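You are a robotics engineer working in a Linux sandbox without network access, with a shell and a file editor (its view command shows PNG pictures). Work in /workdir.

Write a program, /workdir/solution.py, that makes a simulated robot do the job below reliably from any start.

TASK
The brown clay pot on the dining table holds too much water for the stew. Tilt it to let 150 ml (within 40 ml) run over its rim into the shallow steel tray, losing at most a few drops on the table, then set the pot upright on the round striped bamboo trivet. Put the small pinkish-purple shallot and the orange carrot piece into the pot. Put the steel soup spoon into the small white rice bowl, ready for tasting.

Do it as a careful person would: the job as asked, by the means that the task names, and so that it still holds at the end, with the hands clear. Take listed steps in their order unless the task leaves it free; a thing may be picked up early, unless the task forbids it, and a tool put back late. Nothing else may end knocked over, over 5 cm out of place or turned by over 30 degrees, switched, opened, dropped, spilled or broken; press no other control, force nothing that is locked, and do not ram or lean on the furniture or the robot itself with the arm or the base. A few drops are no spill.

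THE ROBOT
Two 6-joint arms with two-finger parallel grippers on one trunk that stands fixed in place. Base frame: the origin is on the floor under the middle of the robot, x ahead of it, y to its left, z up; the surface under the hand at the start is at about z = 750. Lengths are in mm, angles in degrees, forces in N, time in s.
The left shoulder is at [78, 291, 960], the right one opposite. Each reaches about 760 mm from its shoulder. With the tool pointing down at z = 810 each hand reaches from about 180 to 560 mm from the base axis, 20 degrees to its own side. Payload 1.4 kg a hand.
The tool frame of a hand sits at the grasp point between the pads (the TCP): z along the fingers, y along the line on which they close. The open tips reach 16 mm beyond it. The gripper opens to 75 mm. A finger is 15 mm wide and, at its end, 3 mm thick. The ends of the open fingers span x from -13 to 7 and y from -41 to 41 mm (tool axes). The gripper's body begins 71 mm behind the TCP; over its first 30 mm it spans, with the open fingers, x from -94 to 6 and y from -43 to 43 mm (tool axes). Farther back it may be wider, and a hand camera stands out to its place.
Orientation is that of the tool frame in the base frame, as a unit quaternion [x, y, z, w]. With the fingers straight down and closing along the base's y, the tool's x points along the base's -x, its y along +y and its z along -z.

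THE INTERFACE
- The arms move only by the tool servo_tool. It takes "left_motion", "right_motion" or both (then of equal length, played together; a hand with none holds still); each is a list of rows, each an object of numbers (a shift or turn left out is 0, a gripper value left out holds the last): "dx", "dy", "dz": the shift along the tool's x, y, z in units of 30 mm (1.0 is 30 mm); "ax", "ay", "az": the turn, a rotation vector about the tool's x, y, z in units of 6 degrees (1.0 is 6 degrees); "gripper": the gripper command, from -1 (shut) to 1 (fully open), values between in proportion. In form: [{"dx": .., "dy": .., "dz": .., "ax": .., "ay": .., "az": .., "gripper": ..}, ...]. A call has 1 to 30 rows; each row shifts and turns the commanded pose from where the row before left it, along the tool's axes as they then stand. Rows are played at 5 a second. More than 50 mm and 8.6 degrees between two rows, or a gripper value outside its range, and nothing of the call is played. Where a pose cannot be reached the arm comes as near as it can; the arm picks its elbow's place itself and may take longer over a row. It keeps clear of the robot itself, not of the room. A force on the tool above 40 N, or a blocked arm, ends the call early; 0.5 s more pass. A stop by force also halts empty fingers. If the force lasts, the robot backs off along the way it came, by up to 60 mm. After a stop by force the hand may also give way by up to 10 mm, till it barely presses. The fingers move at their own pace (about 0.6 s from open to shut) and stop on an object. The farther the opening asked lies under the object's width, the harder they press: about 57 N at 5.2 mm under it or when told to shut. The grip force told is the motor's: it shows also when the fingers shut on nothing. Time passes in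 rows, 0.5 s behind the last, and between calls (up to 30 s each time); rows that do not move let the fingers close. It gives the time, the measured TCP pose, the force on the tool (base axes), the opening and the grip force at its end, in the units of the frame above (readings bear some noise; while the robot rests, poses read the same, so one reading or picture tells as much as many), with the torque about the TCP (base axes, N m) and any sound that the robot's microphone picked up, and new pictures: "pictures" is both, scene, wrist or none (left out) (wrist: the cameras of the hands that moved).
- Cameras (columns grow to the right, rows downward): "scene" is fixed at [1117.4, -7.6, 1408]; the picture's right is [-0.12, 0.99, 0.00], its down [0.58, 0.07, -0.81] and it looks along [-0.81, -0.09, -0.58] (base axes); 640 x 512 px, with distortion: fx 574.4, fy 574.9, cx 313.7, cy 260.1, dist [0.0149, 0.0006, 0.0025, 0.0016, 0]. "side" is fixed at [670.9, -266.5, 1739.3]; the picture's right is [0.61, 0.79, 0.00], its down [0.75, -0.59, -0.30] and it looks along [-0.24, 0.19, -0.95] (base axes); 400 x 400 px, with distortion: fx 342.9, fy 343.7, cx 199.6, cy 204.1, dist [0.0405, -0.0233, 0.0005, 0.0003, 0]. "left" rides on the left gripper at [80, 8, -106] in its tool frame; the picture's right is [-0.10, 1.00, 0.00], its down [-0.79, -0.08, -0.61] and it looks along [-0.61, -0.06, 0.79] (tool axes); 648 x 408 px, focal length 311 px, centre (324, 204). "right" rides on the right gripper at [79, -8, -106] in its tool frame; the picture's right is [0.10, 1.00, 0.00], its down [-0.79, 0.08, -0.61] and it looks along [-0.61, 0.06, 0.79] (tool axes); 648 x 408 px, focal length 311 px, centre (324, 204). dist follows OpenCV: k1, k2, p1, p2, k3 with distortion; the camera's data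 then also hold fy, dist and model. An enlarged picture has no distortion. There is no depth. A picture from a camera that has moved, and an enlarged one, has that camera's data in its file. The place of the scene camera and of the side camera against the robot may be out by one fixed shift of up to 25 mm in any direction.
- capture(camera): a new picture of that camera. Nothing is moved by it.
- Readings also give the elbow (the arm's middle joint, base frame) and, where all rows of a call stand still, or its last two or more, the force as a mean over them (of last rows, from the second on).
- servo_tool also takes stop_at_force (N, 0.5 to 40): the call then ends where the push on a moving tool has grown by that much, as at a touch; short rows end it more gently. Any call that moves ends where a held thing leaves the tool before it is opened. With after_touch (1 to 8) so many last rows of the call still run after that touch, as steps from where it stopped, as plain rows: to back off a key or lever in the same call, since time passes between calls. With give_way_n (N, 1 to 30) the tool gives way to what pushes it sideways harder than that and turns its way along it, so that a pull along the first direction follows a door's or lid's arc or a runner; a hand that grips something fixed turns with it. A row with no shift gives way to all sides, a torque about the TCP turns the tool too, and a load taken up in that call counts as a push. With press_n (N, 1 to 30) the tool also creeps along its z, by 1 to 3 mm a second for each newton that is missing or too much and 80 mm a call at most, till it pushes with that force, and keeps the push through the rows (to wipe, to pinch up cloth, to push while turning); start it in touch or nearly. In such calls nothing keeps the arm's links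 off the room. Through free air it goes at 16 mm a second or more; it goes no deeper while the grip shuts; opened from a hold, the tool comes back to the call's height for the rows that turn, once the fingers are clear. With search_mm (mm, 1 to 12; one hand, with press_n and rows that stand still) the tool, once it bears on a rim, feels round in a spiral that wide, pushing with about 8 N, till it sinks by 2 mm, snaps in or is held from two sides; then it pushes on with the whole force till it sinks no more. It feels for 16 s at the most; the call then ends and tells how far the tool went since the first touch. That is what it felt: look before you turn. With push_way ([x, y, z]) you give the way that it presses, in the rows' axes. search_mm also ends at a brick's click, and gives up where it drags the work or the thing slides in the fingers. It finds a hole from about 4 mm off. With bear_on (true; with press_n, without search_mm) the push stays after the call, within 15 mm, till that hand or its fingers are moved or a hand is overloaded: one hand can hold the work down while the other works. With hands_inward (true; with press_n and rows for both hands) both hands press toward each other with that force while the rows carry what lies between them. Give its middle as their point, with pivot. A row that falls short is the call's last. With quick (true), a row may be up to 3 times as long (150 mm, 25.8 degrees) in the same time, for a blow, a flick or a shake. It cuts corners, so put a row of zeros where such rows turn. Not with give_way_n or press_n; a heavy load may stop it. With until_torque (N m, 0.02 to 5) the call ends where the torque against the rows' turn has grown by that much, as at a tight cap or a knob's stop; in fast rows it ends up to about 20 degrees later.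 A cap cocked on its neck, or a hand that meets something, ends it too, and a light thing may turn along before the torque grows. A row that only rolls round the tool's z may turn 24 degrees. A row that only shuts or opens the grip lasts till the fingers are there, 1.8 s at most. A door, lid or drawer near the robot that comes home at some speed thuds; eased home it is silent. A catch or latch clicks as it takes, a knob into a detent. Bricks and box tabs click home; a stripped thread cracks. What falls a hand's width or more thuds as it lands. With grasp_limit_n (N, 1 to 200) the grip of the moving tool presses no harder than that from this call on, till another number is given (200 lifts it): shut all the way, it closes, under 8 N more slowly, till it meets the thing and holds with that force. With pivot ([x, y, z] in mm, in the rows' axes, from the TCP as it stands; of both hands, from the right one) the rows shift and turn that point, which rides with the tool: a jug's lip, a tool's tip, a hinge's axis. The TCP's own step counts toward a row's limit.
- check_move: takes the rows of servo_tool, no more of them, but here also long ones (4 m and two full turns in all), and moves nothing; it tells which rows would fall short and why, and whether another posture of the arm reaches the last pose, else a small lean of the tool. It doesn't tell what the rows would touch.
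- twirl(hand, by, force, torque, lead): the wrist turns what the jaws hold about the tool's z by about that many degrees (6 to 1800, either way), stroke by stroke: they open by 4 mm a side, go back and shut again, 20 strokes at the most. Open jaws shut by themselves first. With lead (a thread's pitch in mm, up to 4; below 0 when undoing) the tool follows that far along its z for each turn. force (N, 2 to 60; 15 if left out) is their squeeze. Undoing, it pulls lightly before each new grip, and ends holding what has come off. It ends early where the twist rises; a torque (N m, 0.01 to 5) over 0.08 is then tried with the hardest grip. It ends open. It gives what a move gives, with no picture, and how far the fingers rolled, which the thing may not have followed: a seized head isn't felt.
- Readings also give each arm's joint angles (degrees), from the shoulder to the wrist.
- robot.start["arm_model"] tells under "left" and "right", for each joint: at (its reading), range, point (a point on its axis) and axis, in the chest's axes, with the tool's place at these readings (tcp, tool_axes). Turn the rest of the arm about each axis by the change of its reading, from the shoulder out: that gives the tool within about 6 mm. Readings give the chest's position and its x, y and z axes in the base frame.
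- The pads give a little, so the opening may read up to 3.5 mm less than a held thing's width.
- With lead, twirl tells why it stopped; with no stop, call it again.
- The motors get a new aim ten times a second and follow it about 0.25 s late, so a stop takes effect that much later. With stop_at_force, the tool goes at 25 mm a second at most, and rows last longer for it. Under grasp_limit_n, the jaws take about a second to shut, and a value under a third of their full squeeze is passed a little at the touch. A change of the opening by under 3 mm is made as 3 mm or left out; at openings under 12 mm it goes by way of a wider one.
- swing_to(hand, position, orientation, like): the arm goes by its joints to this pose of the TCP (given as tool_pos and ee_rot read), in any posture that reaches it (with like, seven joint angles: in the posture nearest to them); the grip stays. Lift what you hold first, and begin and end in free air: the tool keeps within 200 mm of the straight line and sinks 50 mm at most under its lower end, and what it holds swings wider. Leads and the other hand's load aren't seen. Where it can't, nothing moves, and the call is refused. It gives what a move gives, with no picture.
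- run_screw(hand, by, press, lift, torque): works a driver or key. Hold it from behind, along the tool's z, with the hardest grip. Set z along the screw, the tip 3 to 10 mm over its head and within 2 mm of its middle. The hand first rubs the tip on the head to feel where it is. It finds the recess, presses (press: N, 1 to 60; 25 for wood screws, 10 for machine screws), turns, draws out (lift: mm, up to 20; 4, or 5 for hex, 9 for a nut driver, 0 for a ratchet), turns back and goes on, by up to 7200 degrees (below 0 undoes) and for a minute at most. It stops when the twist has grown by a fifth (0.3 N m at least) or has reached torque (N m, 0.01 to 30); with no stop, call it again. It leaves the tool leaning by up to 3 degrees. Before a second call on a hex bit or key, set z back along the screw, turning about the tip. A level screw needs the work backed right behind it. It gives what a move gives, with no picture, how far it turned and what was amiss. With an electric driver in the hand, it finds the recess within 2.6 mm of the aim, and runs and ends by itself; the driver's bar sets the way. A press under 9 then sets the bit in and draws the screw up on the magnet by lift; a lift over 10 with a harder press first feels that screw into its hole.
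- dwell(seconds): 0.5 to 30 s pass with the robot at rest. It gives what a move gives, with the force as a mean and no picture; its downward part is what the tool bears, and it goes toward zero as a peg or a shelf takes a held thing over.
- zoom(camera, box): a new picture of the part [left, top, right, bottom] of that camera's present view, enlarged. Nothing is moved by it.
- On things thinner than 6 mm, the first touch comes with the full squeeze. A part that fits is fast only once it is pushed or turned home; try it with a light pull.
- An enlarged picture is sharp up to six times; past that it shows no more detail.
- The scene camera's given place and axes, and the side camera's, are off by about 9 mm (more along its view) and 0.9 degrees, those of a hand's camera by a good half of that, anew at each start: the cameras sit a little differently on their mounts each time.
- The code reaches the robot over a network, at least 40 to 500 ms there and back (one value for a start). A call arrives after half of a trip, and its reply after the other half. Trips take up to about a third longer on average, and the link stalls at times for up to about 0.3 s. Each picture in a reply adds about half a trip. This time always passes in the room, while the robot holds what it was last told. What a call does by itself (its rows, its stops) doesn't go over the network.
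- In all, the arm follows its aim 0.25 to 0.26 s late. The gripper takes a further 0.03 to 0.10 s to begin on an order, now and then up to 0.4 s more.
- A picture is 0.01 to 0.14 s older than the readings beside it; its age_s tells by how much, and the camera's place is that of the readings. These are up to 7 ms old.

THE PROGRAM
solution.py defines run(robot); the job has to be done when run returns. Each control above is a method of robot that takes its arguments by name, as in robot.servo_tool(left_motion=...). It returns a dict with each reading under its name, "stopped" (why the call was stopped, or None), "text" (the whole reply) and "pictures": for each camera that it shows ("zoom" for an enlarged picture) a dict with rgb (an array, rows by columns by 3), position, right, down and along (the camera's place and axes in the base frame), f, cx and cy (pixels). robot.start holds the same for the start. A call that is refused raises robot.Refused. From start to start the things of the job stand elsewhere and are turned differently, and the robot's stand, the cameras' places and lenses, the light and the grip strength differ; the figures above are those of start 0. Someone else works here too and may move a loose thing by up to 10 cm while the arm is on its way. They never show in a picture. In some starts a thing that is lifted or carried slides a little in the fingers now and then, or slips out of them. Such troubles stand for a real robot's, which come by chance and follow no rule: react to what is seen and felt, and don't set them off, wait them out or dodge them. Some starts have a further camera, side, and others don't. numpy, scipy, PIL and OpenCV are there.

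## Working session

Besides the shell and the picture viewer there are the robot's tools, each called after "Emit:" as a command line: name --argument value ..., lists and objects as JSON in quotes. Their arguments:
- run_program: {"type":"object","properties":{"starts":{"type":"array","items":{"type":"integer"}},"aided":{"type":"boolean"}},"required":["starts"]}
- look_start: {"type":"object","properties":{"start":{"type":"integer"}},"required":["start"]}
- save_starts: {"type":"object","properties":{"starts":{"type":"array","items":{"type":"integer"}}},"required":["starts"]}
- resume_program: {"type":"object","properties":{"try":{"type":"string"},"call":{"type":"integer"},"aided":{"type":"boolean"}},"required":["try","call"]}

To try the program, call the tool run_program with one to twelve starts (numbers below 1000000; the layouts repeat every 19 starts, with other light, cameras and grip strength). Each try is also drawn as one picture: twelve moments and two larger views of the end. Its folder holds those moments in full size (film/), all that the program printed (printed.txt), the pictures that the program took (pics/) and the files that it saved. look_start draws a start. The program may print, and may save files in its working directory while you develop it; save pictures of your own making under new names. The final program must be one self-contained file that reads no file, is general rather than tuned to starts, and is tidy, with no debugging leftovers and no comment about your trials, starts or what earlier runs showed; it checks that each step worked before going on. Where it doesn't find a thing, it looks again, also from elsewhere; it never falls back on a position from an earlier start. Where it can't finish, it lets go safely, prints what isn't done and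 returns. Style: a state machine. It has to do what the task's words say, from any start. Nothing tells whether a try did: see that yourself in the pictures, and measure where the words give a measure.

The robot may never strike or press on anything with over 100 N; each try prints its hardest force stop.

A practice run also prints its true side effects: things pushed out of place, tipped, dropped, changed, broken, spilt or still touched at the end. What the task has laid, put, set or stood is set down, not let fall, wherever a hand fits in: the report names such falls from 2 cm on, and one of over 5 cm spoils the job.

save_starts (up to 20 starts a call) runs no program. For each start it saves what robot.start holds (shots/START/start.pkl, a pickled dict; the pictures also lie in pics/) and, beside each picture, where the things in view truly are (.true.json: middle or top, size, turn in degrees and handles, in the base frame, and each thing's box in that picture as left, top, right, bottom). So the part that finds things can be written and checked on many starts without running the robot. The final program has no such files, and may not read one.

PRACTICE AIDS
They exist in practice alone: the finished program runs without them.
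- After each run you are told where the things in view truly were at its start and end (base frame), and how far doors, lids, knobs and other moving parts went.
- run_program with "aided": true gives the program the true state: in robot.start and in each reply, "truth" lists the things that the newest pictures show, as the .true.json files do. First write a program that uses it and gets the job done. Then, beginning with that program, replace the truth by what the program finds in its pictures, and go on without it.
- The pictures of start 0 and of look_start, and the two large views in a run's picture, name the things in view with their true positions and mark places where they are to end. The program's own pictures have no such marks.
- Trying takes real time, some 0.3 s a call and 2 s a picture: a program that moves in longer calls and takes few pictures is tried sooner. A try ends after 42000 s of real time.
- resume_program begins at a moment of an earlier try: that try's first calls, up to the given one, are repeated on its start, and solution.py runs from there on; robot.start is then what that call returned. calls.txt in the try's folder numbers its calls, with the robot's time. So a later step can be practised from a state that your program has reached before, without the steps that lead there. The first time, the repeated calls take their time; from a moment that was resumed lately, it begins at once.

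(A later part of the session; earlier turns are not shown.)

Emit:
run_program --starts '[0,1,2,5,7,8,11,14]' --aided true

```text
start 0: the program ran to its end; ended at 79 s after 28 calls; force stops 0; side effects: none; picture: runs/005_start0/film.png
truly, at the start (base frame, mm): clay pot middle [539.0, -16.0, 780.0], turned 78.0 degrees; steel tray middle [429.0, -312.0, 759.0], turned -64.0 degrees; bamboo trivet middle [340.0, 140.0, 754.0], turned 1.0 degrees; shallot middle [566.0, 220.0, 778.0], turned 79.0 degrees; carrot piece middle [570.0, 179.0, 775.0], turned 90.0 degrees; soup spoon middle [368.0, -60.0, 754.0], turned -45.0 degrees; rice bowl middle [570.0, 190.0, 782.0], turned 90.0 degrees; yellow mango middle [370.0, 400.0, 778.0], turned 160.0 degrees
truly, at the end (base frame, mm): clay pot middle [539.0, -16.0, 780.0], turned 78.0 degrees; steel tray middle [429.0, -312.0, 759.0], turned -64.0 degrees; bamboo trivet middle [340.0, 140.0, 754.0], turned 1.0 degrees; shallot middle [566.0, 220.0, 778.0], turned 79.0 degrees; carrot piece middle [570.0, 179.0, 775.0], turned 90.0 degrees; soup spoon middle [368.0, -60.0, 754.0], turned -45.0 degrees; rice bowl middle [570.0, 190.0, 782.0], turned 90.0 degrees; yellow mango middle [370.0, 400.0, 778.0], turned 160.0 degrees; dinner plate middle [530.0, 470.0, 760.0], turned 90.0 degrees; yellow mango middle [360.0, 680.0, 778.0], turned 100.0 degrees
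, 0.8]
right 27.2 q [ 36.2  62.1  36.9  75.2  80.6 -48.3] lag [-0.17  0.45  0.22 -0.12 -0.5  -0.44] dq [ -1.04  17.78 -25.4    4.1  -12.09 -79.64] F [3.3, 3.0, 1.4]
right 30.1 q [30.8 57.2 41.2 70.6 90.2 -8.2] lag [-0.15 -0.75 -0.3  -0.16  0.16  0.19] dq [-5.39 -6.21  4.04 -4.71 10.26 40.74] F [-5.6, -3.5, -2.1]
right 33.0 q [ 25.5  50.4  62.8  48.9 100.4  32.2] lag [-0.25 -1.24  0.94 -0.86  0.18  0.51] dq [ -5.39  -7.21  22.67 -22.35  10.26  40.74] F [6.1, 2.8, -0.1]
right 36.1 q [38.7 53.1 46.1 67.3 87.6  0.8] lag [ 0.24  0.48  0.25 -0.32 -0.54 -0.53] dq [ 13.74   4.45 -17.48  18.94 -13.52 -32.48] F [-1.2, -2.2, -0.4]
right 39.0 q [ 52.5  57.3  43.2  71.8  74.1 -31.7] lag [ 0.2   0.67 -0.05 -0.07 -0.49 -0.57] dq [ 13.74   4.33  -3.04   4.62 -13.52 -32.48] F [-9.1, -11.3, -2.9]
right 43.7 q [ -5.8 -12.1 111.7  71.7  85.5 -26.2] lag [-0.58 -0.61  0.89 -0.51  0.11  0.12] dq [-59.12 -70.65  69.37  -0.47  11.98   6.15] F [2.7, 0.9, 2.1]
left 45.9 q [ 27.4   3.6 121.7  51.1  88.9 -13.5] lag [ 0.45  0.35  0.38 -0.35  0.49  0.27] dq [ 34.23  16.75   9.35 -20.35   3.74  12.74] F [-2.8, 3.1, 0.3]
left 48.9 q [ 39.6  28.1  86.6  63.6  85.9 -46.1] lag [ 0.12  0.53 -0.37  0.15 -0.55 -0.24] dq [ 11.88  24.71 -35.81  13.04  -3.97 -33.05] F [-5.8, 6.3, -1.3]
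left 51.6 q [ 51.3  52.8  50.6  76.7  81.6 -79.1] lag [ 0.3   0.73 -0.35  0.2  -0.25 -0.29] dq [ 11.88  24.71 -35.81  13.04  -3.97 -33.05] F [-5.2, 6.7, -0.5]
left 56.4 q [44.8 55.8 42.6 81.2 99.7  5. ] lag [-0.22  0.2   0.36 -0.21  0.3   0.41] dq [-7.03  2.75 -7.69  4.31 18.57 84.81] F [-1.8, 4.2, -0.1]
left 60.9 q [ 37.7  57.7  43.8  77.2 117.9  89.7] lag [-0.18  0.36  0.52 -0.33  0.56  0.42] dq [-7.03  2.04  1.48 -4.15 18.57 84.81] F [-5.7, 3.6, -0.6]
left 64.4 q [25.5 56.7 42.7 74.3 99.1 14.9] lag [-0.24 -1.04 -0.25 -0.11 -0.3  -0.25] dq [-12.33  -2.59  -1.6   -2.9  -19.64 -75.52] F [5.4, -3.9, -0.2]
left 68.2 q [ 13.2  53.1  56.6  56.4  79.7 -60.4] lag [-0.3  -0.79 -0.24  0.24 -0.48 -0.42] dq [-12.33  -3.41  13.98 -17.66 -19.64 -75.52] F [7.7, -2.4, -0.9]
left 71.7 q [13.3 60.8 32.  75.7 93.  -0.7] lag [-0.04  0.43 -0.2   0.13  0.3   0.2 ] dq [  0.37   9.06 -24.8   19.46  14.1   60.43] F [-6.1, 2.1, -1.3]
left 75.0 q [ 13.5  66.6  29.2  76.6 107.1  59.6] lag [ 0.12 -0.46  1.03 -0.49  0.3   0.41] dq [ 0.37  5.23 -2.2   0.69 14.1  60.43] F [-2.6, 2.0, -0.6]
left 78.9 q [ -6.1 -12.3 112.3  71.4  85.8 -25.8] lag [-0.27 -0.5   0.4  -0.3  -0.18 -0.24] dq [-20.04 -79.25  83.12  -5.48 -21.84 -86.07] F [4.0, -0.4, 1.2]

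start 1: the program ran to its end; ended at 63 s after 29 calls; force stops 0; side effects: none; picture: runs/005_start1/film.png
truly, at the start (base frame, mm): clay pot middle [505.0, 77.0, 780.0], turned -2.0 degrees; steel tray middle [562.0, -172.0, 759.0], turned 24.0 degrees; bamboo trivet middle [302.0, 298.0, 754.0], turned 112.0 degrees; shallot middle [516.0, 320.0, 778.0], turned 79.0 degrees; carrot piece middle [520.0, 279.0, 775.0], turned 90.0 degrees; soup spoon middle [302.0, 60.0, 754.0], turned -37.0 degrees; rice bowl middle [520.0, 290.0, 782.0], turned 90.0 degrees; yellow mango middle [320.0, 500.0, 778.0], turned 160.0 degrees; dinner plate middle [480.0, 570.0, 760.0], turned 90.0 degrees
truly, at the end (base frame, mm): clay pot middle [505.0, 77.0, 780.0], turned -2.0 degrees; steel tray middle [562.0, -172.0, 759.0], turned 24.0 degrees; bamboo trivet middle [302.0, 298.0, 754.0], turned 112.0 degrees; shallot middle [516.0, 320.0, 778.0], turned 79.0 degrees; carrot piece middle [520.0, 279.0, 775.0], turned 90.0 degrees; soup spoon middle [302.0, 60.0, 754.0], turned -37.0 degrees; rice bowl middle [520.0, 290.0, 782.0], turned 90.0 degrees; yellow mango middle [320.0, 500.0, 778.0], turned 160.0 degrees; dinner plate middle [480.0, 570.0, 760.0], turned 90.0 degrees
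1.8, 3.8, 0.8]
right 22.7 q [ 46.   54.4  49.8  48.   81.8 -13.6] lag [-0.18  0.32  0.31 -0.4  -0.04 -0.11] dq [ -2.41   5.63  -5.05 -16.01  -4.57 -47.06] F [1.2, -0.4, 0.5]
right 24.9 q [41.4 54.1 47.2 52.2 93.3  5. ] lag [-0.21 -0.15  0.35 -0.12  0.32  0.36] dq [-4.65 -0.62 -2.71  4.62 11.95 19.15] F [2.0, 2.3, -0.2]
right 27.0 q [ 36.6  54.1  52.7  48.9 105.   24. ] lag [-0.07 -0.72  0.02  0.1   0.67  0.6 ] dq [-4.65 -0.66  5.23 -3.27 11.95 19.15] F [4.9, 3.9, -0.3]
right 29.3 q [52.1 53.9 50.3 50.5 98.1 12.9] lag [ 0.17 -0.68 -1.1   0.57 -0.42 -0.31] dq [ 15.7   -0.11  -3.65   2.29  -7.92 -11.94] F [2.9, 3.2, -1.6]
right 31.1 q [61.3 53.7 52.2 46.9 93.4  5.9] lag [ 6.63 -0.25  2.93 -3.49 -3.59 -5.23] dq [ 15.7    0.21   6.05  -7.73  -7.92 -11.94] F [4.6, 10.0, 0.6]
right 36.7 q [-14.5 -24.4 116.4  77.8  87.  -21.7] lag [ 8.08 11.73 -3.83 -6.59 -1.54 -4.35] dq [-74.36 -66.19  57.43  27.73  -4.19 -26.68] F [3.9, 0.9, 3.9]
left 39.0 q [-13.5  -6.1 128.1  60.5  81.1 -67.5] lag [-0.41  0.32  0.21 -0.13 -0.34 -0.49] dq [ -7.51   6.99  15.61 -10.75  -4.82 -41.93] F [-0.6, -0.7, 0.4]
left 41.1 q [ 16.5   4.8 119.8  51.2  83.7 -50.6] lag [ 0.27  0.53 -0.72 -0.16  0.32  0.25] dq [30.65 10.99 -9.18 -9.31  3.21 17.58] F [-3.2, 2.7, 0.5]
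left 43.3 q [ 47.2  17.1 113.5  37.7  86.9 -32.8] lag [ 0.11  0.7  -0.69 -0.43  0.21  0.06] dq [ 30.65  12.58  -6.29 -13.8    3.21  17.58] F [-4.6, 5.2, 0.0]
left 47.0 q [ 33.5  20.5 100.3  46.9  88.   20.8] lag [-0.28  0.41 -0.37  0.11 -0.06  0.41] dq [-14.11   3.14 -12.99   9.9    0.8   54.05] F [-7.3, 3.0, -0.8]
left 50.5 q [19.5 28.6 96.2 42.6 88.7 75. ] lag [-0.29  0.56 -0.25  0.21  0.07  0.3 ] dq [-14.11   8.29  -3.9   -4.34   0.8   54.05] F [-3.0, 1.1, 1.3]
left 52.5 q [10.7 27.8 93.  40.2 91.  43. ] lag [-0.28 -0.69 -0.71 -0.02  0.24 -0.35] dq [ -8.77  -2.15  -3.59  -2.63   2.45 -32.64] F [0.1, -1.5, -2.4]
left 54.4 q [ 2.  29.7 97.7 23.4 93.5 10.5] lag [-0.42  0.52  0.15 -0.1   0.24 -0.51] dq [ -8.77   3.03   5.7  -17.09   2.45 -32.64] F [3.1, -1.6, 0.8]
left 57.1 q [  0.9  33.   82.   45.3  83.6 -25.7] lag [-0.19  0.35 -0.26  0.1  -0.24 -0.38] dq [ -0.88   3.37 -16.44  22.41 -10.28 -36.11] F [-5.5, -0.8, -0.7]
left 59.4 q [  0.2  38.6  71.8  59.1  73.7 -61.8] lag [-0.29  0.63 -0.47  0.2  -0.57 -0.33] dq [ -0.88   5.72 -10.04  13.66 -10.28 -36.11] F [-5.5, -0.7, -1.7]
left 62.4 q [ -6.3 -12.5 112.5  70.7  85.2 -26.3] lag [-0.09 -0.29  0.12  0.46  0.32  0.24] dq [ -6.26 -51.95  41.12  11.96  12.47  36.17] F [2.7, 0.0, 1.5]

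start 2: the program ran to its end; ended at 52 s after 27 calls; force stops 0; side effects: none; picture: runs/005_start2/film.png
truly, at the start (base frame, mm): clay pot middle [520.0, 40.0, 780.0], turned 90.0 degrees; steel tray middle [463.0, -247.0, 759.0], turned 63.0 degrees; bamboo trivet middle [373.0, 265.0, 754.0], turned 161.0 degrees; shallot middle [566.0, 270.0, 778.0], turned 79.0 degrees; carrot piece middle [570.0, 229.0, 775.0], turned 90.0 degrees; soup spoon middle [375.0, 78.0, 754.0], turned 134.0 degrees; rice bowl middle [570.0, 240.0, 782.0], turned 90.0 degrees; yellow mango middle [370.0, 450.0, 778.0], turned 160.0 degrees; dinner plate middle [530.0, 520.0, 760.0], turned 90.0 degrees
truly, at the end (base frame, mm): clay pot middle [520.0, 40.0, 780.0], turned 90.0 degrees; steel tray middle [463.0, -247.0, 759.0], turned 63.0 degrees; bamboo trivet middle [373.0, 265.0, 754.0], turned 161.0 degrees; shallot middle [566.0, 270.0, 778.0], turned 79.0 degrees; carrot piece middle [570.0, 229.0, 775.0], turned 90.0 degrees; soup spoon middle [375.0, 78.0, 754.0], turned 134.0 degrees; rice bowl middle [570.0, 240.0, 782.0], turned 90.0 degrees; yellow mango middle [370.0, 450.0, 778.0], turned 160.0 degrees; dinner plate middle [530.0, 520.0, 760.0], turned 90.0 degrees
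0.85] F [-3.6, -4.9, -0.9]
right 15.5 q [42.3 58.7 38.8 70.6 94.6 -2.6] lag [-0.35  0.03 -1.89  1.08  0.15  0.3 ] dq [-10.47  -2.88   1.93  -5.75   6.81  32.11] F [-3.8, -2.4, -2.2]
right 17.9 q [ 31.6  55.5  45.7  60.3 101.2  29.6] lag [-0.15 -0.89 -0.07 -0.04  0.31  0.32] dq [-10.47  -4.1    8.92 -11.52   6.81  32.11] F [3.4, 2.4, -1.8]
right 19.3 q [29.7 53.1 49.7 58.4 95.2 33. ] lag [-0.29 -0.89 -0.02  0.11 -0.48  0.15] dq [-1.99 -2.36  3.91 -1.79 -6.79  3.35] F [10.3, 7.4, 0.0]
right 20.5 q [27.7 50.7 61.8 48.3 88.2 36.2] lag [-0.24 -0.88  0.03  0.03 -0.22  0.41] dq [ -1.99  -2.29  12.08 -10.03  -6.79   3.35] F [7.9, 4.6, 0.2]
right 22.8 q [43.9 52.9 48.4 53.2 88.9 14.3] lag [ 0.15  0.42  0.16 -0.08  0.1  -0.24] dq [ 16.52   3.48 -13.27   4.77   0.92 -22.53] F [0.3, -0.1, 1.4]
right 25.1 q [60.2 55.6 50.5 43.  89.6 -8.1] lag [ 0.3   1.9  -1.7   0.69  0.23 -0.39] dq [ 16.52   4.17   0.15  -9.34   0.92 -22.53] F [-1.4, -2.8, 0.6]
right 30.2 q [ -6.3 -12.5 112.4  71.   85.7 -26.1] lag [-0.12 -0.24  0.27  0.13 -0.09  0.11] dq [-66.89 -70.2   63.79  27.46  -4.26 -17.53] F [3.2, 0.5, 1.5]
left 34.8 q [  9.    5.7 112.7  56.5  96.5  90.3] lag [ 0.    0.82 -0.32 -0.5   0.16  0.15] dq [ 15.45  19.23  -0.18 -15.17  11.11 116.5 ] F [-1.6, 1.4, -0.3]
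left 39.9 q [33.9 27.9 90.4 52.7 87.4 -1.3] lag [ 0.22  0.9  -0.97  0.11 -0.2  -0.26] dq [ 25.01  22.38 -23.01  -3.17  -9.66 -92.02] F [-3.0, 3.9, 0.2]
left 41.2 q [36.5 42.1 66.7 55.4 93.8  7.8] lag [ 0.07  0.36 -0.45  0.38  0.21  0.37] dq [  2.47  13.57 -23.2    2.98   7.05   9.8 ] F [-7.9, 6.8, -2.9]
left 42.5 q [ 38.7  56.7  48.6  52.  100.7  17.8] lag [ 0.31  0.54 -0.07  0.09  0.49  0.23] dq [  2.47  14.62 -17.29  -3.98   7.05   9.8 ] F [6.0, -5.3, 1.7]
left 44.2 q [22.1 53.  49.6 55.7 91.   0.9] lag [-0.09 -1.17  0.89  0.1  -0.16 -0.38] dq [-16.99  -5.35   1.81   3.74 -10.35 -17.48] F [3.2, -1.9, -0.2]
left 45.9 q [  5.3  47.3  62.4  49.4  80.8 -16.5] lag [-0.2  -0.54  0.07 -0.39 -0.33 -0.33] dq [-16.99  -4.98  11.85  -6.66 -10.35 -17.48] F [5.5, -0.9, -0.3]
left 47.2 q [  5.4  44.9  64.5  47.5  81.7 -16.3] lag [ 0.1  -0.82  0.39 -0.53  0.38  0.12] dq [ 0.47 -2.64  2.26 -1.83  1.63  0.77] F [7.6, -0.9, 0.8]
left 48.4 q [  5.8  43.3  73.6  37.6  83.2 -15.7] lag [ 0.21 -0.58  0.19 -0.36  0.53  0.29] dq [ 0.47 -1.31  8.87 -9.76  1.63  0.77] F [3.4, 0.8, 0.0]
left 51.5 q [ -5.8 -12.6 112.3  70.8  85.5 -25.5] lag [-0.58 -0.21  0.37  0.35  0.02 -0.6 ] dq [-12.36 -55.52  38.9   33.84   1.89 -10.65] F [3.7, -0.7, 1.9]

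start 5: the program ran to its end; ended at 56 s after 28 calls; force stops 0; side effects: none; picture: runs/005_start5/film.png
truly, at the start (base frame, mm): clay pot middle [444.0, -9.0, 780.0], turned -158.0 degrees; steel tray middle [422.0, -286.0, 759.0], turned 86.0 degrees; bamboo trivet middle [267.0, 223.0, 754.0], turned -9.0 degrees; shallot middle [466.0, 220.0, 778.0], turned 79.0 degrees; carrot piece middle [470.0, 179.0, 775.0], turned 90.0 degrees; soup spoon middle [232.0, -125.0, 754.0], turned -39.0 degrees; rice bowl middle [470.0, 190.0, 782.0], turned 90.0 degrees; yellow mango middle [270.0, 400.0, 778.0], turned 160.0 degrees; dinner plate middle [430.0, 470.0, 760.0], turned 90.0 degrees
truly, at the end (base frame, mm): clay pot middle [444.0, -9.0, 780.0], turned -158.0 degrees; steel tray middle [422.0, -286.0, 759.0], turned 86.0 degrees; bamboo trivet middle [267.0, 223.0, 754.0], turned -9.0 degrees; shallot middle [466.0, 220.0, 778.0], turned 79.0 degrees; carrot piece middle [470.0, 179.0, 775.0], turned 90.0 degrees; soup spoon middle [232.0, -125.0, 754.0], turned -39.0 degrees; rice bowl middle [470.0, 190.0, 782.0], turned 90.0 degrees; yellow mango middle [270.0, 400.0, 778.0], turned 160.0 degrees; dinner plate middle [430.0, 470.0, 760.0], turned 90.0 degrees; yellow mango middle [260.0, 680.0, 778.0], turned 100.0 degrees; knotted fruit bag middle [393.0, 670.0, 790.0], turned 89.0 degrees; white basket middle [640.0, 330.0, 778.0], turned 90.0 degrees; chayote middle [670.0, 350.0, 784.0], turned 50.0 degrees
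.68  15.35  45.24] F [-3.7, -1.5, -1.5]
right 16.7 q [30.7 40.3 76.1 48.7 98.1 14.9] lag [-0.36  0.55 -0.26 -0.08  0.42  0.37] dq [ -4.83  21.73 -26.06  -1.33  15.35  45.24] F [-2.5, -1.1, 0.5]
right 18.0 q [29.7 44.2 62.3 67.1 96.5 27.3] lag [-0.39  0.46 -0.06 -0.   -0.48  0.41] dq [ -1.     3.76 -13.57  18.57  -2.48  12.68] F [-7.3, -4.2, -1.3]
right 19.1 q [28.7 49.2 60.  72.5 93.8 40.3] lag [-0.34  1.11 -0.65  0.61 -0.33  0.16] dq [-1.    5.62 -2.82  5.96 -2.48 12.68] F [-3.1, -1.5, 0.8]
right 22.2 q [46.1 55.7 42.2 78.9 89.3 -4.6] lag [ 0.14  0.87 -1.01  0.38 -0.4  -0.74] dq [ 17.93   6.27 -18.24   6.17  -4.52 -45.82] F [-4.5, -5.0, -1.8]
right 24.8 q [ 61.2  59.3  40.8  71.6  85.5 -43.1] lag [ 3.01  2.4  -2.22 -0.63 -1.03 -8.14] dq [ 17.93   5.21  -2.66  -8.35  -4.52 -45.82] F [-0.1, -0.2, 0.8]
right 29.7 q [-10.2 -26.  116.9  80.4  88.1 -19.8] lag [ 3.77 13.14 -4.19 -9.27 -2.59 -6.35] dq [-70.59 -74.45  74.09   0.23   1.08  25.09] F [1.5, 1.6, 1.4]
left 33.5 q [ 30.4  -1.7 121.6  68.7  97.1  91.6] lag [0.2  0.37 0.07 0.11 0.4  0.21] dq [ 37.01  11.37   9.01  -2.25  11.84 117.8 ] F [1.3, 1.3, 1.6]
left 37.4 q [47.8 23.2 90.3 68.6 86.1 25.8] lag [ 0.33  0.38 -0.3  -0.11 -0.31 -0.28] dq [ 17.55  24.95 -31.69  -0.39 -11.69 -66.31] F [1.2, -0.6, -0.1]
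left 41.4 q [ 65.4  47.7  58.9  67.9  74.5 -40.4] lag [ 0.34  0.81 -0.65  0.19 -0.43 -0.47] dq [ 17.55  24.95 -31.69  -0.39 -11.69 -66.31] F [-1.1, 2.1, -0.6]
left 44.3 q [47.3 39.1 73.2 55.2 81.3 -4. ] lag [-0.02 -0.93  0.4  -0.28  0.46  0.73] dq [-18.42 -10.26  15.14 -13.04   7.72  37.55] F [2.5, -2.1, -0.1]
left 47.1 q [29.  29.5 91.5 38.3 89.3 33.7] lag [-0.13 -0.79  0.25 -0.22  0.25  0.56] dq [-18.42  -9.51  18.37 -17.02   7.72  37.55] F [4.1, -3.0, 0.3]
left 48.3 q [21.7 29.8 86.6 47.  93.9 36.3] lag [ 0.15  0.78 -0.8   0.56  0.52  0.81] dq [-6.99  1.85 -5.97  9.43  4.91  2.85] F [-6.2, 2.4, -0.5]
left 49.5 q [14.8 32.5 83.9 52.1 98.8 39.3] lag [ 0.12  1.02 -0.75  0.41  0.46  0.68] dq [-6.99  3.   -2.78  5.09  4.91  2.85] F [-3.4, 0.4, 0.4]
left 51.4 q [14.  37.4 74.  60.8 90.6 14.2] lag [-0.16  0.49 -0.18  0.06 -0.45 -0.49] dq [ -1.04   4.32  -9.32   8.45  -9.11 -26.23] F [0.3, -0.8, 0.4]
left 53.0 q [ 13.   42.5  69.   64.1  81.5 -12.3] lag [-0.14  0.79 -0.71  0.4  -0.32 -0.2 ] dq [ -1.04   5.29  -5.24   3.41  -9.11 -26.23] F [-5.3, 0.7, -0.8]
left 55.7 q [ -6.4 -12.4 112.5  70.8  85.2 -26.1] lag [ 0.02 -0.32  0.18  0.31  0.28 -0.01] dq [-19.21 -55.95  44.19   6.72   4.48 -13.52] F [3.2, -1.0, 2.3]

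start 7: the program ran to its end; ended at 52 s after 27 calls; force stops 0; side effects: none; picture: runs/005_start7/film.png
truly, at the start (base frame, mm): clay pot middle [550.0, -11.0, 780.0], turned -15.0 degrees; steel tray middle [591.0, -260.0, 759.0], turned -90.0 degrees; bamboo trivet middle [393.0, 204.0, 754.0], turned 175.0 degrees; shallot middle [566.0, 220.0, 778.0], turned 79.0 degrees; carrot piece middle [570.0, 179.0, 775.0], turned 90.0 degrees; soup spoon middle [385.0, -187.0, 754.0], turned -145.0 degrees; rice bowl middle [570.0, 190.0, 782.0], turned 90.0 degrees; yellow mango middle [370.0, 400.0, 778.0], turned 160.0 degrees
truly, at the end (base frame, mm): clay pot middle [550.0, -11.0, 780.0], turned -15.0 degrees; steel tray middle [591.0, -260.0, 759.0], turned -90.0 degrees; bamboo trivet middle [393.0, 204.0, 754.0], turned 175.0 degrees; shallot middle [566.0, 220.0, 778.0], turned 79.0 degrees; carrot piece middle [570.0, 179.0, 775.0], turned 90.0 degrees; soup spoon middle [385.0, -187.0, 754.0], turned -145.0 degrees; rice bowl middle [570.0, 190.0, 782.0], turned 90.0 degrees; yellow mango middle [370.0, 400.0, 778.0], turned 160.0 degrees; dinner plate middle [530.0, 470.0, 760.0], turned 90.0 degrees; yellow mango middle [360.0, 680.0, 778.0], turned 100.0 degrees
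-25.2] lag [ 0.29  0.56 -0.57  0.29 -0.23 -0.26] dq [  6.36  12.75 -23.26   9.72 -12.27 -44.75] F [-4.8, -2.0, -0.3]
right 16.8 q [ 28.9  43.8  64.6  57.7  65.  -70. ] lag [ 0.16  0.36 -0.08 -0.09 -0.27 -0.21] dq [  6.36  13.52 -20.99   6.68 -12.27 -44.75] F [-8.4, -4.9, -1.4]
right 18.2 q [ 28.4  49.6  53.3  70.2  65.5 -84. ] lag [-0.49  0.56 -0.46  0.24  0.22 -0.35] dq [ -1.14   6.06 -11.81  12.99   1.06 -14.19] F [-7.6, -3.8, -2.0]
right 19.6 q [ 27.1  55.9  47.3  77.2  66.6 -98.3] lag [-0.29  0.62 -0.24  0.05  0.27 -0.28] dq [ -1.14   6.19  -5.46   6.52   1.06 -14.19] F [0.0, 0.6, -0.9]
right 22.8 q [ 55.8  67.2  29.3  56.7  86.2 -10.6] lag [ 0.19  0.25 -0.07  0.    0.36  0.23] dq [ 29.14  10.83 -17.74 -20.64  19.76  88.09] F [3.2, 3.4, 0.4]
right 28.1 q [ -6.1 -12.5 112.4  70.8  85.9 -26.1] lag [-0.27 -0.17  0.14  0.38 -0.3  -0.01] dq [-62.35 -80.03  83.2   14.64  -1.   -15.6 ] F [-0.8, -0.6, -2.2]
left 31.4 q [ 17.6  21.1  98.9  61.7  86.2 -70.5] lag [ 0.11  0.77 -0.68 -0.11  0.13 -0.46] dq [ 24.06  34.54 -14.41  -9.53   0.76 -45.04] F [-4.3, 1.8, -0.2]
left 33.6 q [ 38.   38.2  73.5  53.8  87.2 -56.2] lag [ 0.1   0.38 -0.12 -0.26  0.15 -0.  ] dq [ 20.5   16.83 -24.9   -8.01   1.04  15.  ] F [-5.6, 7.1, -1.6]
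left 35.9 q [ 58.6  55.7  51.7  42.   88.3 -41.2] lag [ 0.05  0.63 -0.25 -0.29  0.11  0.18] dq [ 20.5   17.6  -21.73 -11.95   1.04  15.  ] F [-5.6, 10.2, -0.7]
left 37.5 q [ 48.6  57.7  39.8  61.3  86.1 -46.3] lag [-0.15  0.83 -1.32  0.9  -0.18 -0.47] dq [-10.24   2.26 -12.98  20.48  -2.59  -5.67] F [-10.1, 10.4, -2.6]
left 39.0 q [ 38.4  58.4  40.6  69.1  83.6 -52. ] lag [-0.21  0.97 -0.72  0.7  -0.23 -0.36] dq [-10.24   0.87   1.12   7.77  -2.59  -5.67] F [-7.5, 6.4, -1.9]
left 41.6 q [ 26.2  54.4  47.   62.1  90.2 -19.9] lag [-0.39 -1.29  0.62 -0.38  0.12  0.2 ] dq [-12.36  -6.13   7.7   -8.07   7.12  32.78] F [10.6, -4.6, 1.1]
left 44.1 q [13.7 47.8 63.7 45.2 97.2 12.7] lag [-0.25 -1.02  0.44 -0.18  0.24  0.32] dq [-12.36  -6.35  16.55 -16.7    7.12  32.78] F [8.4, -1.9, 0.4]
left 46.3 q [ 11.6  46.5  62.4  49.6  83.5 -19.8] lag [-0.35 -0.83 -0.71  0.45 -0.45 -0.29] dq [ -2.16  -1.25  -2.15   4.76 -14.39 -33.23] F [-6.9, 0.1, -2.9]
left 48.4 q [  9.5  46.2  67.7  45.   69.  -52.9] lag [-0.37 -0.52  0.02  0.27 -0.34 -0.49] dq [ -2.16   0.1    5.83  -4.56 -14.39 -33.23] F [8.2, -0.4, 0.2]
left 51.8 q [ -6.2 -12.3 112.4  70.6  85.3 -26.4] lag [-0.22 -0.45  0.22  0.55  0.21  0.34] dq [-15.54 -58.48  44.97  25.81  16.89  27.29] F [2.8, 0.4, 2.0]

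start 8: the program ran to its end; ended at 57 s after 28 calls; force stops 0; side effects: none; picture: runs/005_start8/film.png
truly, at the start (base frame, mm): clay pot middle [375.0, 22.0, 780.0], turned -176.0 degrees; steel tray middle [424.0, -281.0, 759.0], turned -78.0 degrees; bamboo trivet middle [282.0, 208.0, 754.0], turned -83.0 degrees; shallot middle [466.0, 220.0, 778.0], turned 79.0 degrees; carrot piece middle [470.0, 179.0, 775.0], turned 90.0 degrees; soup spoon middle [251.0, -197.0, 754.0], turned 91.0 degrees; rice bowl middle [470.0, 190.0, 782.0], turned 90.0 degrees; yellow mango middle [270.0, 400.0, 778.0], turned 160.0 degrees; dinner plate middle [430.0, 470.0, 760.0], turned 90.0 degrees
truly, at the end (base frame, mm): clay pot middle [375.0, 22.0, 780.0], turned -176.0 degrees; steel tray middle [424.0, -281.0, 759.0], turned -78.0 degrees; bamboo trivet middle [282.0, 208.0, 754.0], turned -83.0 degrees; shallot middle [466.0, 220.0, 778.0], turned 79.0 degrees; carrot piece middle [470.0, 179.0, 775.0], turned 90.0 degrees; soup spoon middle [251.0, -197.0, 754.0], turned 91.0 degrees; rice bowl middle [470.0, 190.0, 782.0], turned 90.0 degrees; yellow mango middle [270.0, 400.0, 778.0], turned 160.0 degrees; dinner plate middle [430.0, 470.0, 760.0], turned 90.0 degrees; knotted fruit bag middle [393.0, 670.0, 790.0], turned 89.0 degrees; white basket middle [640.0, 330.0, 778.0], turned 90.0 degrees; chayote middle [670.0, 350.0, 784.0], turned 50.0 degrees
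9 110.6  26.5  98.9  32.2] lag [ 0.25  0.68 -0.7  -0.08  0.56  0.3 ] dq [ 10.71  14.96 -12.38 -13.29  19.05  55.67] F [-3.3, -3.5, 0.4]
right 23.4 q [44.  26.1 93.8 35.1 92.3 28.9] lag [ 0.12  0.7  -0.64  0.57 -0.37 -0.4 ] dq [  5.49   9.22 -16.69   9.18  -7.55  -4.1 ] F [-5.0, -4.3, -1.9]
right 24.9 q [49.4 36.8 80.6 39.2 84.5 24.5] lag [ 0.23  0.87 -0.63  0.4  -0.29 -0.2 ] dq [  5.49  10.87 -13.23   4.07  -7.55  -4.1 ] F [-4.9, -5.4, -1.0]
right 27.1 q [56.4 40.4 69.8 49.6 84.3  3.9] lag [ 0.21  0.84 -0.86  0.58 -0.21 -0.2 ] dq [  7.03   3.7  -11.11  10.58  -0.27 -20.59] F [-5.7, -9.5, -1.5]
right 29.1 q [ 63.5  44.8  61.   57.3  83.9 -16.6] lag [ 0.19  0.82 -0.56  0.43 -0.12 -0.32] dq [  7.03   4.22  -8.41   7.36  -0.27 -20.59] F [-5.9, -11.0, -2.9]
right 34.0 q [ -6.2 -12.2 112.4  70.9  85.2 -26. ] lag [-0.16 -0.46  0.23  0.27  0.34  0.04] dq [-70.09 -58.29  52.19  13.49   1.76  -9.19] F [4.5, 0.6, 1.9]
left 35.6 q [  4.9  -8.3 121.8  61.4  84.5 -34.9] lag [ 0.4   0.52  0.22 -0.13 -0.16 -0.34] dq [11.71  5.03  9.36 -9.88 -1.24 -9.1 ] F [-0.2, 0.5, 2.8]
left 37.3 q [ 16.9  -3.  130.9  51.8  83.4 -44.1] lag [ 0.17  0.38  0.44 -0.39 -0.21 -0.08] dq [11.71  5.03  9.36 -9.88 -1.24 -9.1 ] F [0.8, 1.9, 1.8]
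left 39.9 q [ 42.3  26.5  91.   52.5  82.6 -30.8] lag [ 0.13  0.45 -0.31  0.19 -0.16  0.24] dq [ 25.4   29.65 -40.67   1.31  -0.57  13.7 ] F [0.8, -1.3, 0.5]
left 42.6 q [ 67.8  55.9  50.5  54.   82.2 -17. ] lag [ 0.05  0.73 -0.46 -0.   -0.31  0.16] dq [ 25.4   29.66 -40.64   1.27  -0.57  13.7 ] F [-3.9, 11.3, -1.7]
left 44.4 q [ 58.9  37.6  76.8  43.8  83.  -13.3] lag [-0.08 -0.93  0.24 -0.28  0.1   0.43] dq [ -8.92 -19.84  26.79 -10.38   1.24   4.02] F [2.2, -3.6, -0.4]
left 46.0 q [ 50.3  18.7 107.6  28.   84.2  -8.9] lag [-0.38 -0.54  0.18 -0.2   0.15  0.09] dq [ -8.92 -18.57  30.95 -15.8    1.24   4.02] F [5.1, -5.7, -0.6]
left 49.6 q [  15.7   27.6   91.9   55.1   77.9 -110.1] lag [-0.08  0.68 -0.48  0.14 -0.25 -0.35] dq [ -34.32   10.04  -16.32   27.41   -6.75 -101.64] F [-3.7, 1.0, 0.4]
left 51.2 q [  13.    29.8   86.3   60.5   70.6 -103.8] lag [-0.19  0.65 -0.68  0.27 -0.35  0.31] dq [-2.8   2.18 -5.89  5.6  -7.35  7.  ] F [-2.8, 0.9, -1.0]
left 52.7 q [ 10.3  34.2  86.   58.5  63.4 -96.8] lag [-0.2   0.63 -0.49 -0.13 -0.42  0.44] dq [-2.8   4.37 -0.09 -2.39 -7.35  7.  ] F [-9.8, 0.0, -1.5]
left 57.1 q [ -6.4 -12.2 112.2  71.   85.2 -26.6] lag [ 0.01 -0.55  0.5   0.07  0.39  0.45] dq [-16.46 -47.55  27.14  12.73  22.6   70.4 ] F [3.1, -0.4, 0.6]

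start 11: the program ran to its end; ended at 48 s after 28 calls; force stops 0; side effects: none; picture: runs/005_start11/film.png
truly, at the start (base frame, mm): clay pot middle [562.0, -10.0, 780.0], turned -83.0 degrees; steel tray middle [495.0, -311.0, 759.0], turned -21.0 degrees; bamboo trivet middle [375.0, 226.0, 754.0], turned -1.0 degrees; shallot middle [566.0, 220.0, 778.0], turned 79.0 degrees; carrot piece middle [570.0, 179.0, 775.0], turned 90.0 degrees; soup spoon middle [361.0, 41.0, 754.0], turned -6.0 degrees; rice bowl middle [570.0, 190.0, 782.0], turned 90.0 degrees; yellow mango middle [370.0, 400.0, 778.0], turned 160.0 degrees
truly, at the end (base frame, mm): clay pot middle [562.0, -10.0, 780.0], turned -83.0 degrees; steel tray middle [495.0, -311.0, 759.0], turned -21.0 degrees; bamboo trivet middle [375.0, 226.0, 754.0], turned -1.0 degrees; shallot middle [566.0, 220.0, 778.0], turned 79.0 degrees; carrot piece middle [570.0, 179.0, 775.0], turned 90.0 degrees; soup spoon middle [361.0, 41.0, 754.0], turned -6.0 degrees; rice bowl middle [570.0, 190.0, 782.0], turned 90.0 degrees; yellow mango middle [370.0, 400.0, 778.0], turned 160.0 degrees; dinner plate middle [530.0, 470.0, 760.0], turned 90.0 degrees; yellow mango middle [360.0, 680.0, 778.0], turned 100.0 degrees
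]
right 16.6 q [ 31.8  49.1  58.7  53.5  70.2 -50.4] lag [-0.08  0.1   0.81 -0.37 -0.34 -0.42] dq [ -9.06   3.98  -1.91  -5.57  -8.18 -11.19] F [-10.7, -6.1, -1.3]
right 18.1 q [ 34.3  54.9  43.9  61.6  77.5 -36.9] lag [0.1  0.3  0.16 0.08 0.25 0.18] dq [  2.66   5.99 -15.41   8.43   7.88  14.16] F [-12.3, -8.8, -1.9]
right 19.5 q [ 37.   60.   37.5  61.5  85.6 -22.6] lag [ 0.1   0.58 -0.07  0.39  0.07  0.1 ] dq [ 2.66  5.42 -6.8   0.39  7.88 14.16] F [-7.9, -7.5, -1.3]
right 21.2 q [ 47.2  63.4  28.1  64.3  85.4 -26.6] lag [ 0.15  0.96 -0.85  0.73 -0.44 -0.25] dq [10.33  3.38 -9.27  2.53 -0.68 -4.28] F [-8.2, -8.6, -2.0]
right 22.7 q [ 57.4  66.4  30.9  57.   84.6 -30.7] lag [ 0.24 -3.14  4.68 -2.78 -0.41 -0.43] dq [10.33 -0.55  7.13 -9.94 -0.68 -4.28] F [5.2, 6.6, 1.5]
right 28.0 q [ -6.2 -12.4 112.2  71.1  85.5 -26.6] lag [-0.09 -0.34  0.38  0.04  0.17  0.6 ] dq [-64.1  -76.18  77.46  16.58   1.26   5.05] F [2.5, 0.0, 2.1]
left 29.7 q [  5.   -7.5 126.   49.   78.1 -13.7] lag [ 0.24  0.61  0.77 -1.31 -0.44  0.22] dq [ 11.59   5.93  14.02 -23.3   -7.96  12.5 ] F [1.9, 1.2, 2.2]
left 32.2 q [ 20.3   8.4 113.7  46.8  71.7 -39.8] lag [ 0.21  0.63 -0.84 -0.16 -0.31 -0.52] dq [ 15.36  15.89 -13.76  -1.28  -6.23 -26.77] F [-3.4, 2.6, 1.0]
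left 34.5 q [ 35.7  24.6  99.4  45.4  65.5 -66.7] lag [ 0.22  0.45 -0.42 -0.01 -0.28 -0.34] dq [ 15.36  15.89 -13.76  -1.28  -6.23 -26.77] F [-6.5, 5.7, -1.3]
left 36.0 q [ 35.4  39.4  71.   57.4  70.1 -63.5] lag [-0.15  0.62 -0.58  0.39  0.43 -0.07] dq [ -0.66  15.12 -28.84  12.6    5.32   3.56] F [-8.0, 4.5, -2.3]
left 37.4 q [ 35.   55.2  47.4  64.   75.4 -60.1] lag [-0.39  1.04 -1.07  0.52  0.5   0.22] dq [ -0.66  16.17 -23.98   6.7    5.32   3.56] F [-9.4, 4.9, -2.1]
left 39.5 q [ 21.7  55.6  44.9  64.9  74.1 -42.9] lag [-0.12 -0.62 -0.67  0.34 -0.11  0.35] dq [-13.05  -1.17  -2.4    0.84  -1.83  17.48] F [12.0, -4.6, 1.4]
left 41.4 q [  8.5  53.8  51.9  56.7  72.3 -25.4] lag [-0.05 -0.43 -0.54  0.3  -0.2   0.43] dq [-13.05  -1.82   7.69  -8.6   -1.83  17.48] F [13.2, -1.4, 1.3]
left 43.1 q [ 8.9 53.9 47.1 61.  78.6 -8.8] lag [ 0.43  0.33 -1.06  0.48  0.44  0.35] dq [ 0.82  0.86 -5.5   4.63  6.85 16.65] F [-8.8, 2.4, -3.3]
left 44.7 q [ 9.7 54.  52.8 54.3 85.3  7.8] lag [ 0.44  0.76 -0.04 -0.24  0.54  0.48] dq [ 0.82  0.68  6.6  -7.3   6.85 16.65] F [1.2, -0.4, 1.2]
left 48.2 q [ -6.3 -12.4 113.   70.3  85.6 -25.8] lag [-0.06 -0.28 -0.38  0.8  -0.   -0.29] dq [-16.54 -67.57  59.92  16.99  -0.25 -34.34] F [2.3, 0.0, 2.4]

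start 14: the program ran to its end; ended at 58 s after 29 calls; force stops 0; side effects: none; picture: runs/005_start14/film.png
truly, at the start (base frame, mm): clay pot middle [393.0, 47.0, 780.0], turned -172.0 degrees; steel tray middle [378.0, -233.0, 759.0], turned 12.0 degrees; bamboo trivet middle [266.0, 247.0, 754.0], turned 91.0 degrees; shallot middle [466.0, 270.0, 778.0], turned 79.0 degrees; carrot piece middle [470.0, 229.0, 775.0], turned 90.0 degrees; soup spoon middle [240.0, -20.0, 754.0], turned 90.0 degrees; rice bowl middle [470.0, 240.0, 782.0], turned 90.0 degrees; yellow mango middle [270.0, 450.0, 778.0], turned 160.0 degrees; dinner plate middle [430.0, 520.0, 760.0], turned 90.0 degrees; white basket middle [640.0, 380.0, 778.0], turned 90.0 degrees
truly, at the end (base frame, mm): clay pot middle [393.0, 47.0, 780.0], turned -172.0 degrees; steel tray middle [378.0, -233.0, 759.0], turned 12.0 degrees; bamboo trivet middle [266.0, 247.0, 754.0], turned 91.0 degrees; shallot middle [466.0, 270.0, 778.0], turned 79.0 degrees; carrot piece middle [470.0, 229.0, 775.0], turned 90.0 degrees; soup spoon middle [240.0, -20.0, 754.0], turned 90.0 degrees; rice bowl middle [470.0, 240.0, 782.0], turned 90.0 degrees; yellow mango middle [270.0, 450.0, 778.0], turned 160.0 degrees; dinner plate middle [430.0, 520.0, 760.0], turned 90.0 degrees; white basket middle [640.0, 380.0, 778.0], turned 90.0 degrees
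5] lag [ 0.07  1.29 -1.29  0.92  0.11  0.19] dq [  2.06  20.97 -30.14  16.69   7.96   1.18] F [-6.5, -9.9, -1.7]
right 22.9 q [  49.9   65.6   29.    77.6   80.1 -101.9] lag [-0.1   0.87 -0.69  0.38 -0.24 -0.32] dq [ -5.94  13.76 -24.99   5.68  -8.63 -80.8 ] F [-0.3, -0.1, -0.8]
right 24.6 q [ 57.5  59.7  36.9  66.1  79.3 -71.6] lag [ 0.09 -1.65  2.32 -1.06 -0.46  0.26] dq [  7.81  -8.44  10.97 -13.06  -0.99  30.89] F [3.8, 6.2, 2.5]
right 25.9 q [ 61.5  54.2  51.7  52.2  78.8 -55.8] lag [  3.92  -5.81  12.97 -13.37  -0.93  15.46] dq [  7.81  -9.68  25.39 -26.23  -0.99  30.89] F [7.8, 12.9, 0.7]
right 31.2 q [ -1.6   9.4  78.5  78.2  88.8 -31.7] lag [ -4.77 -22.12  34.01  -7.06  -3.28   5.7 ] dq [-71.78 -61.01  47.77  32.48   7.7   14.35] F [7.9, -0.2, 4.5]
left 34.0 q [  5.8 -10.7 123.3  63.3  91.5  41.8] lag [ 0.26  0.22  0.45 -0.41  0.28  0.55] dq [12.45  2.24 11.15 -8.29  6.16 68.48] F [-0.7, 0.0, 2.3]
left 36.9 q [ 18.4  -8.5 134.5  55.   97.6 110.6] lag [ 0.06  0.32  0.35 -0.35  0.21  0.23] dq [12.45  2.24 11.15 -8.29  6.16 68.48] F [-0.4, 0.7, 1.1]
left 40.9 q [ 38.    7.8 117.   51.5  88.9  46.9] lag [ 0.22  0.35 -0.44 -0.24 -0.21 -0.16] dq [ 19.73  16.48 -18.44  -3.37  -9.16 -64.19] F [-2.5, 2.8, -0.5]
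left 44.8 q [ 57.9  24.4  99.2  47.   79.8 -17.1] lag [ 0.07  0.7  -0.57 -0.11 -0.19 -0.36] dq [ 19.73  16.82 -17.8   -4.37  -9.16 -64.19] F [-1.5, 2.7, -0.8]
left 46.3 q [ 50.8  19.7 101.8  49.4  80.5 -42.2] lag [-0.33 -0.68  0.11  0.29  0.09 -0.38] dq [ -7.51  -6.     3.23   2.78   0.94 -25.12] F [0.8, -3.0, -1.4]
left 47.8 q [ 43.4  17.4 111.4  42.7  81.4 -67.1] lag [-0.4  -0.8   0.61 -0.7   0.07 -0.54] dq [ -7.51  -2.43  10.03  -7.59   0.94 -25.12] F [2.2, -2.7, 1.1]
left 50.1 q [ 23.9  27.1  90.   56.6  77.2 -48. ] lag [-0.36  0.53 -0.48  0.35 -0.26  0.04] dq [-19.44  11.09 -22.44  14.96  -4.55  19.77] F [-3.6, 1.6, -0.1]
left 52.4 q [  4.3  41.7  75.2  60.6  72.7 -28.4] lag [-0.15  0.54 -0.46  0.23 -0.3   0.26] dq [-19.44  14.5  -14.63   3.74  -4.55  19.77] F [-9.8, -0.5, -0.3]
left 53.9 q [  7.4  40.5  70.7  69.   77.6 -45.9] lag [ 0.07 -0.56 -0.28  0.03 -0.   -0.44] dq [  3.44  -2.31  -4.41   8.29   5.31 -18.21] F [-1.3, 0.2, -1.6]
left 55.4 q [ 10.8  40.4  74.7  66.3  82.7 -64.5] lag [ 0.14 -0.47  0.25 -0.21  0.23 -0.1 ] dq [  3.44   0.01   4.55  -2.99   5.31 -18.21] F [5.4, -1.2, 0.2]
left 58.3 q [ -6.1 -12.5 112.5  70.8  85.5 -26.2] lag [-0.32 -0.15  0.03  0.38  0.04  0.14] dq [-17.35 -52.64  37.62   5.11   2.61  38.51] F [2.5, 0.2, 1.9]
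```

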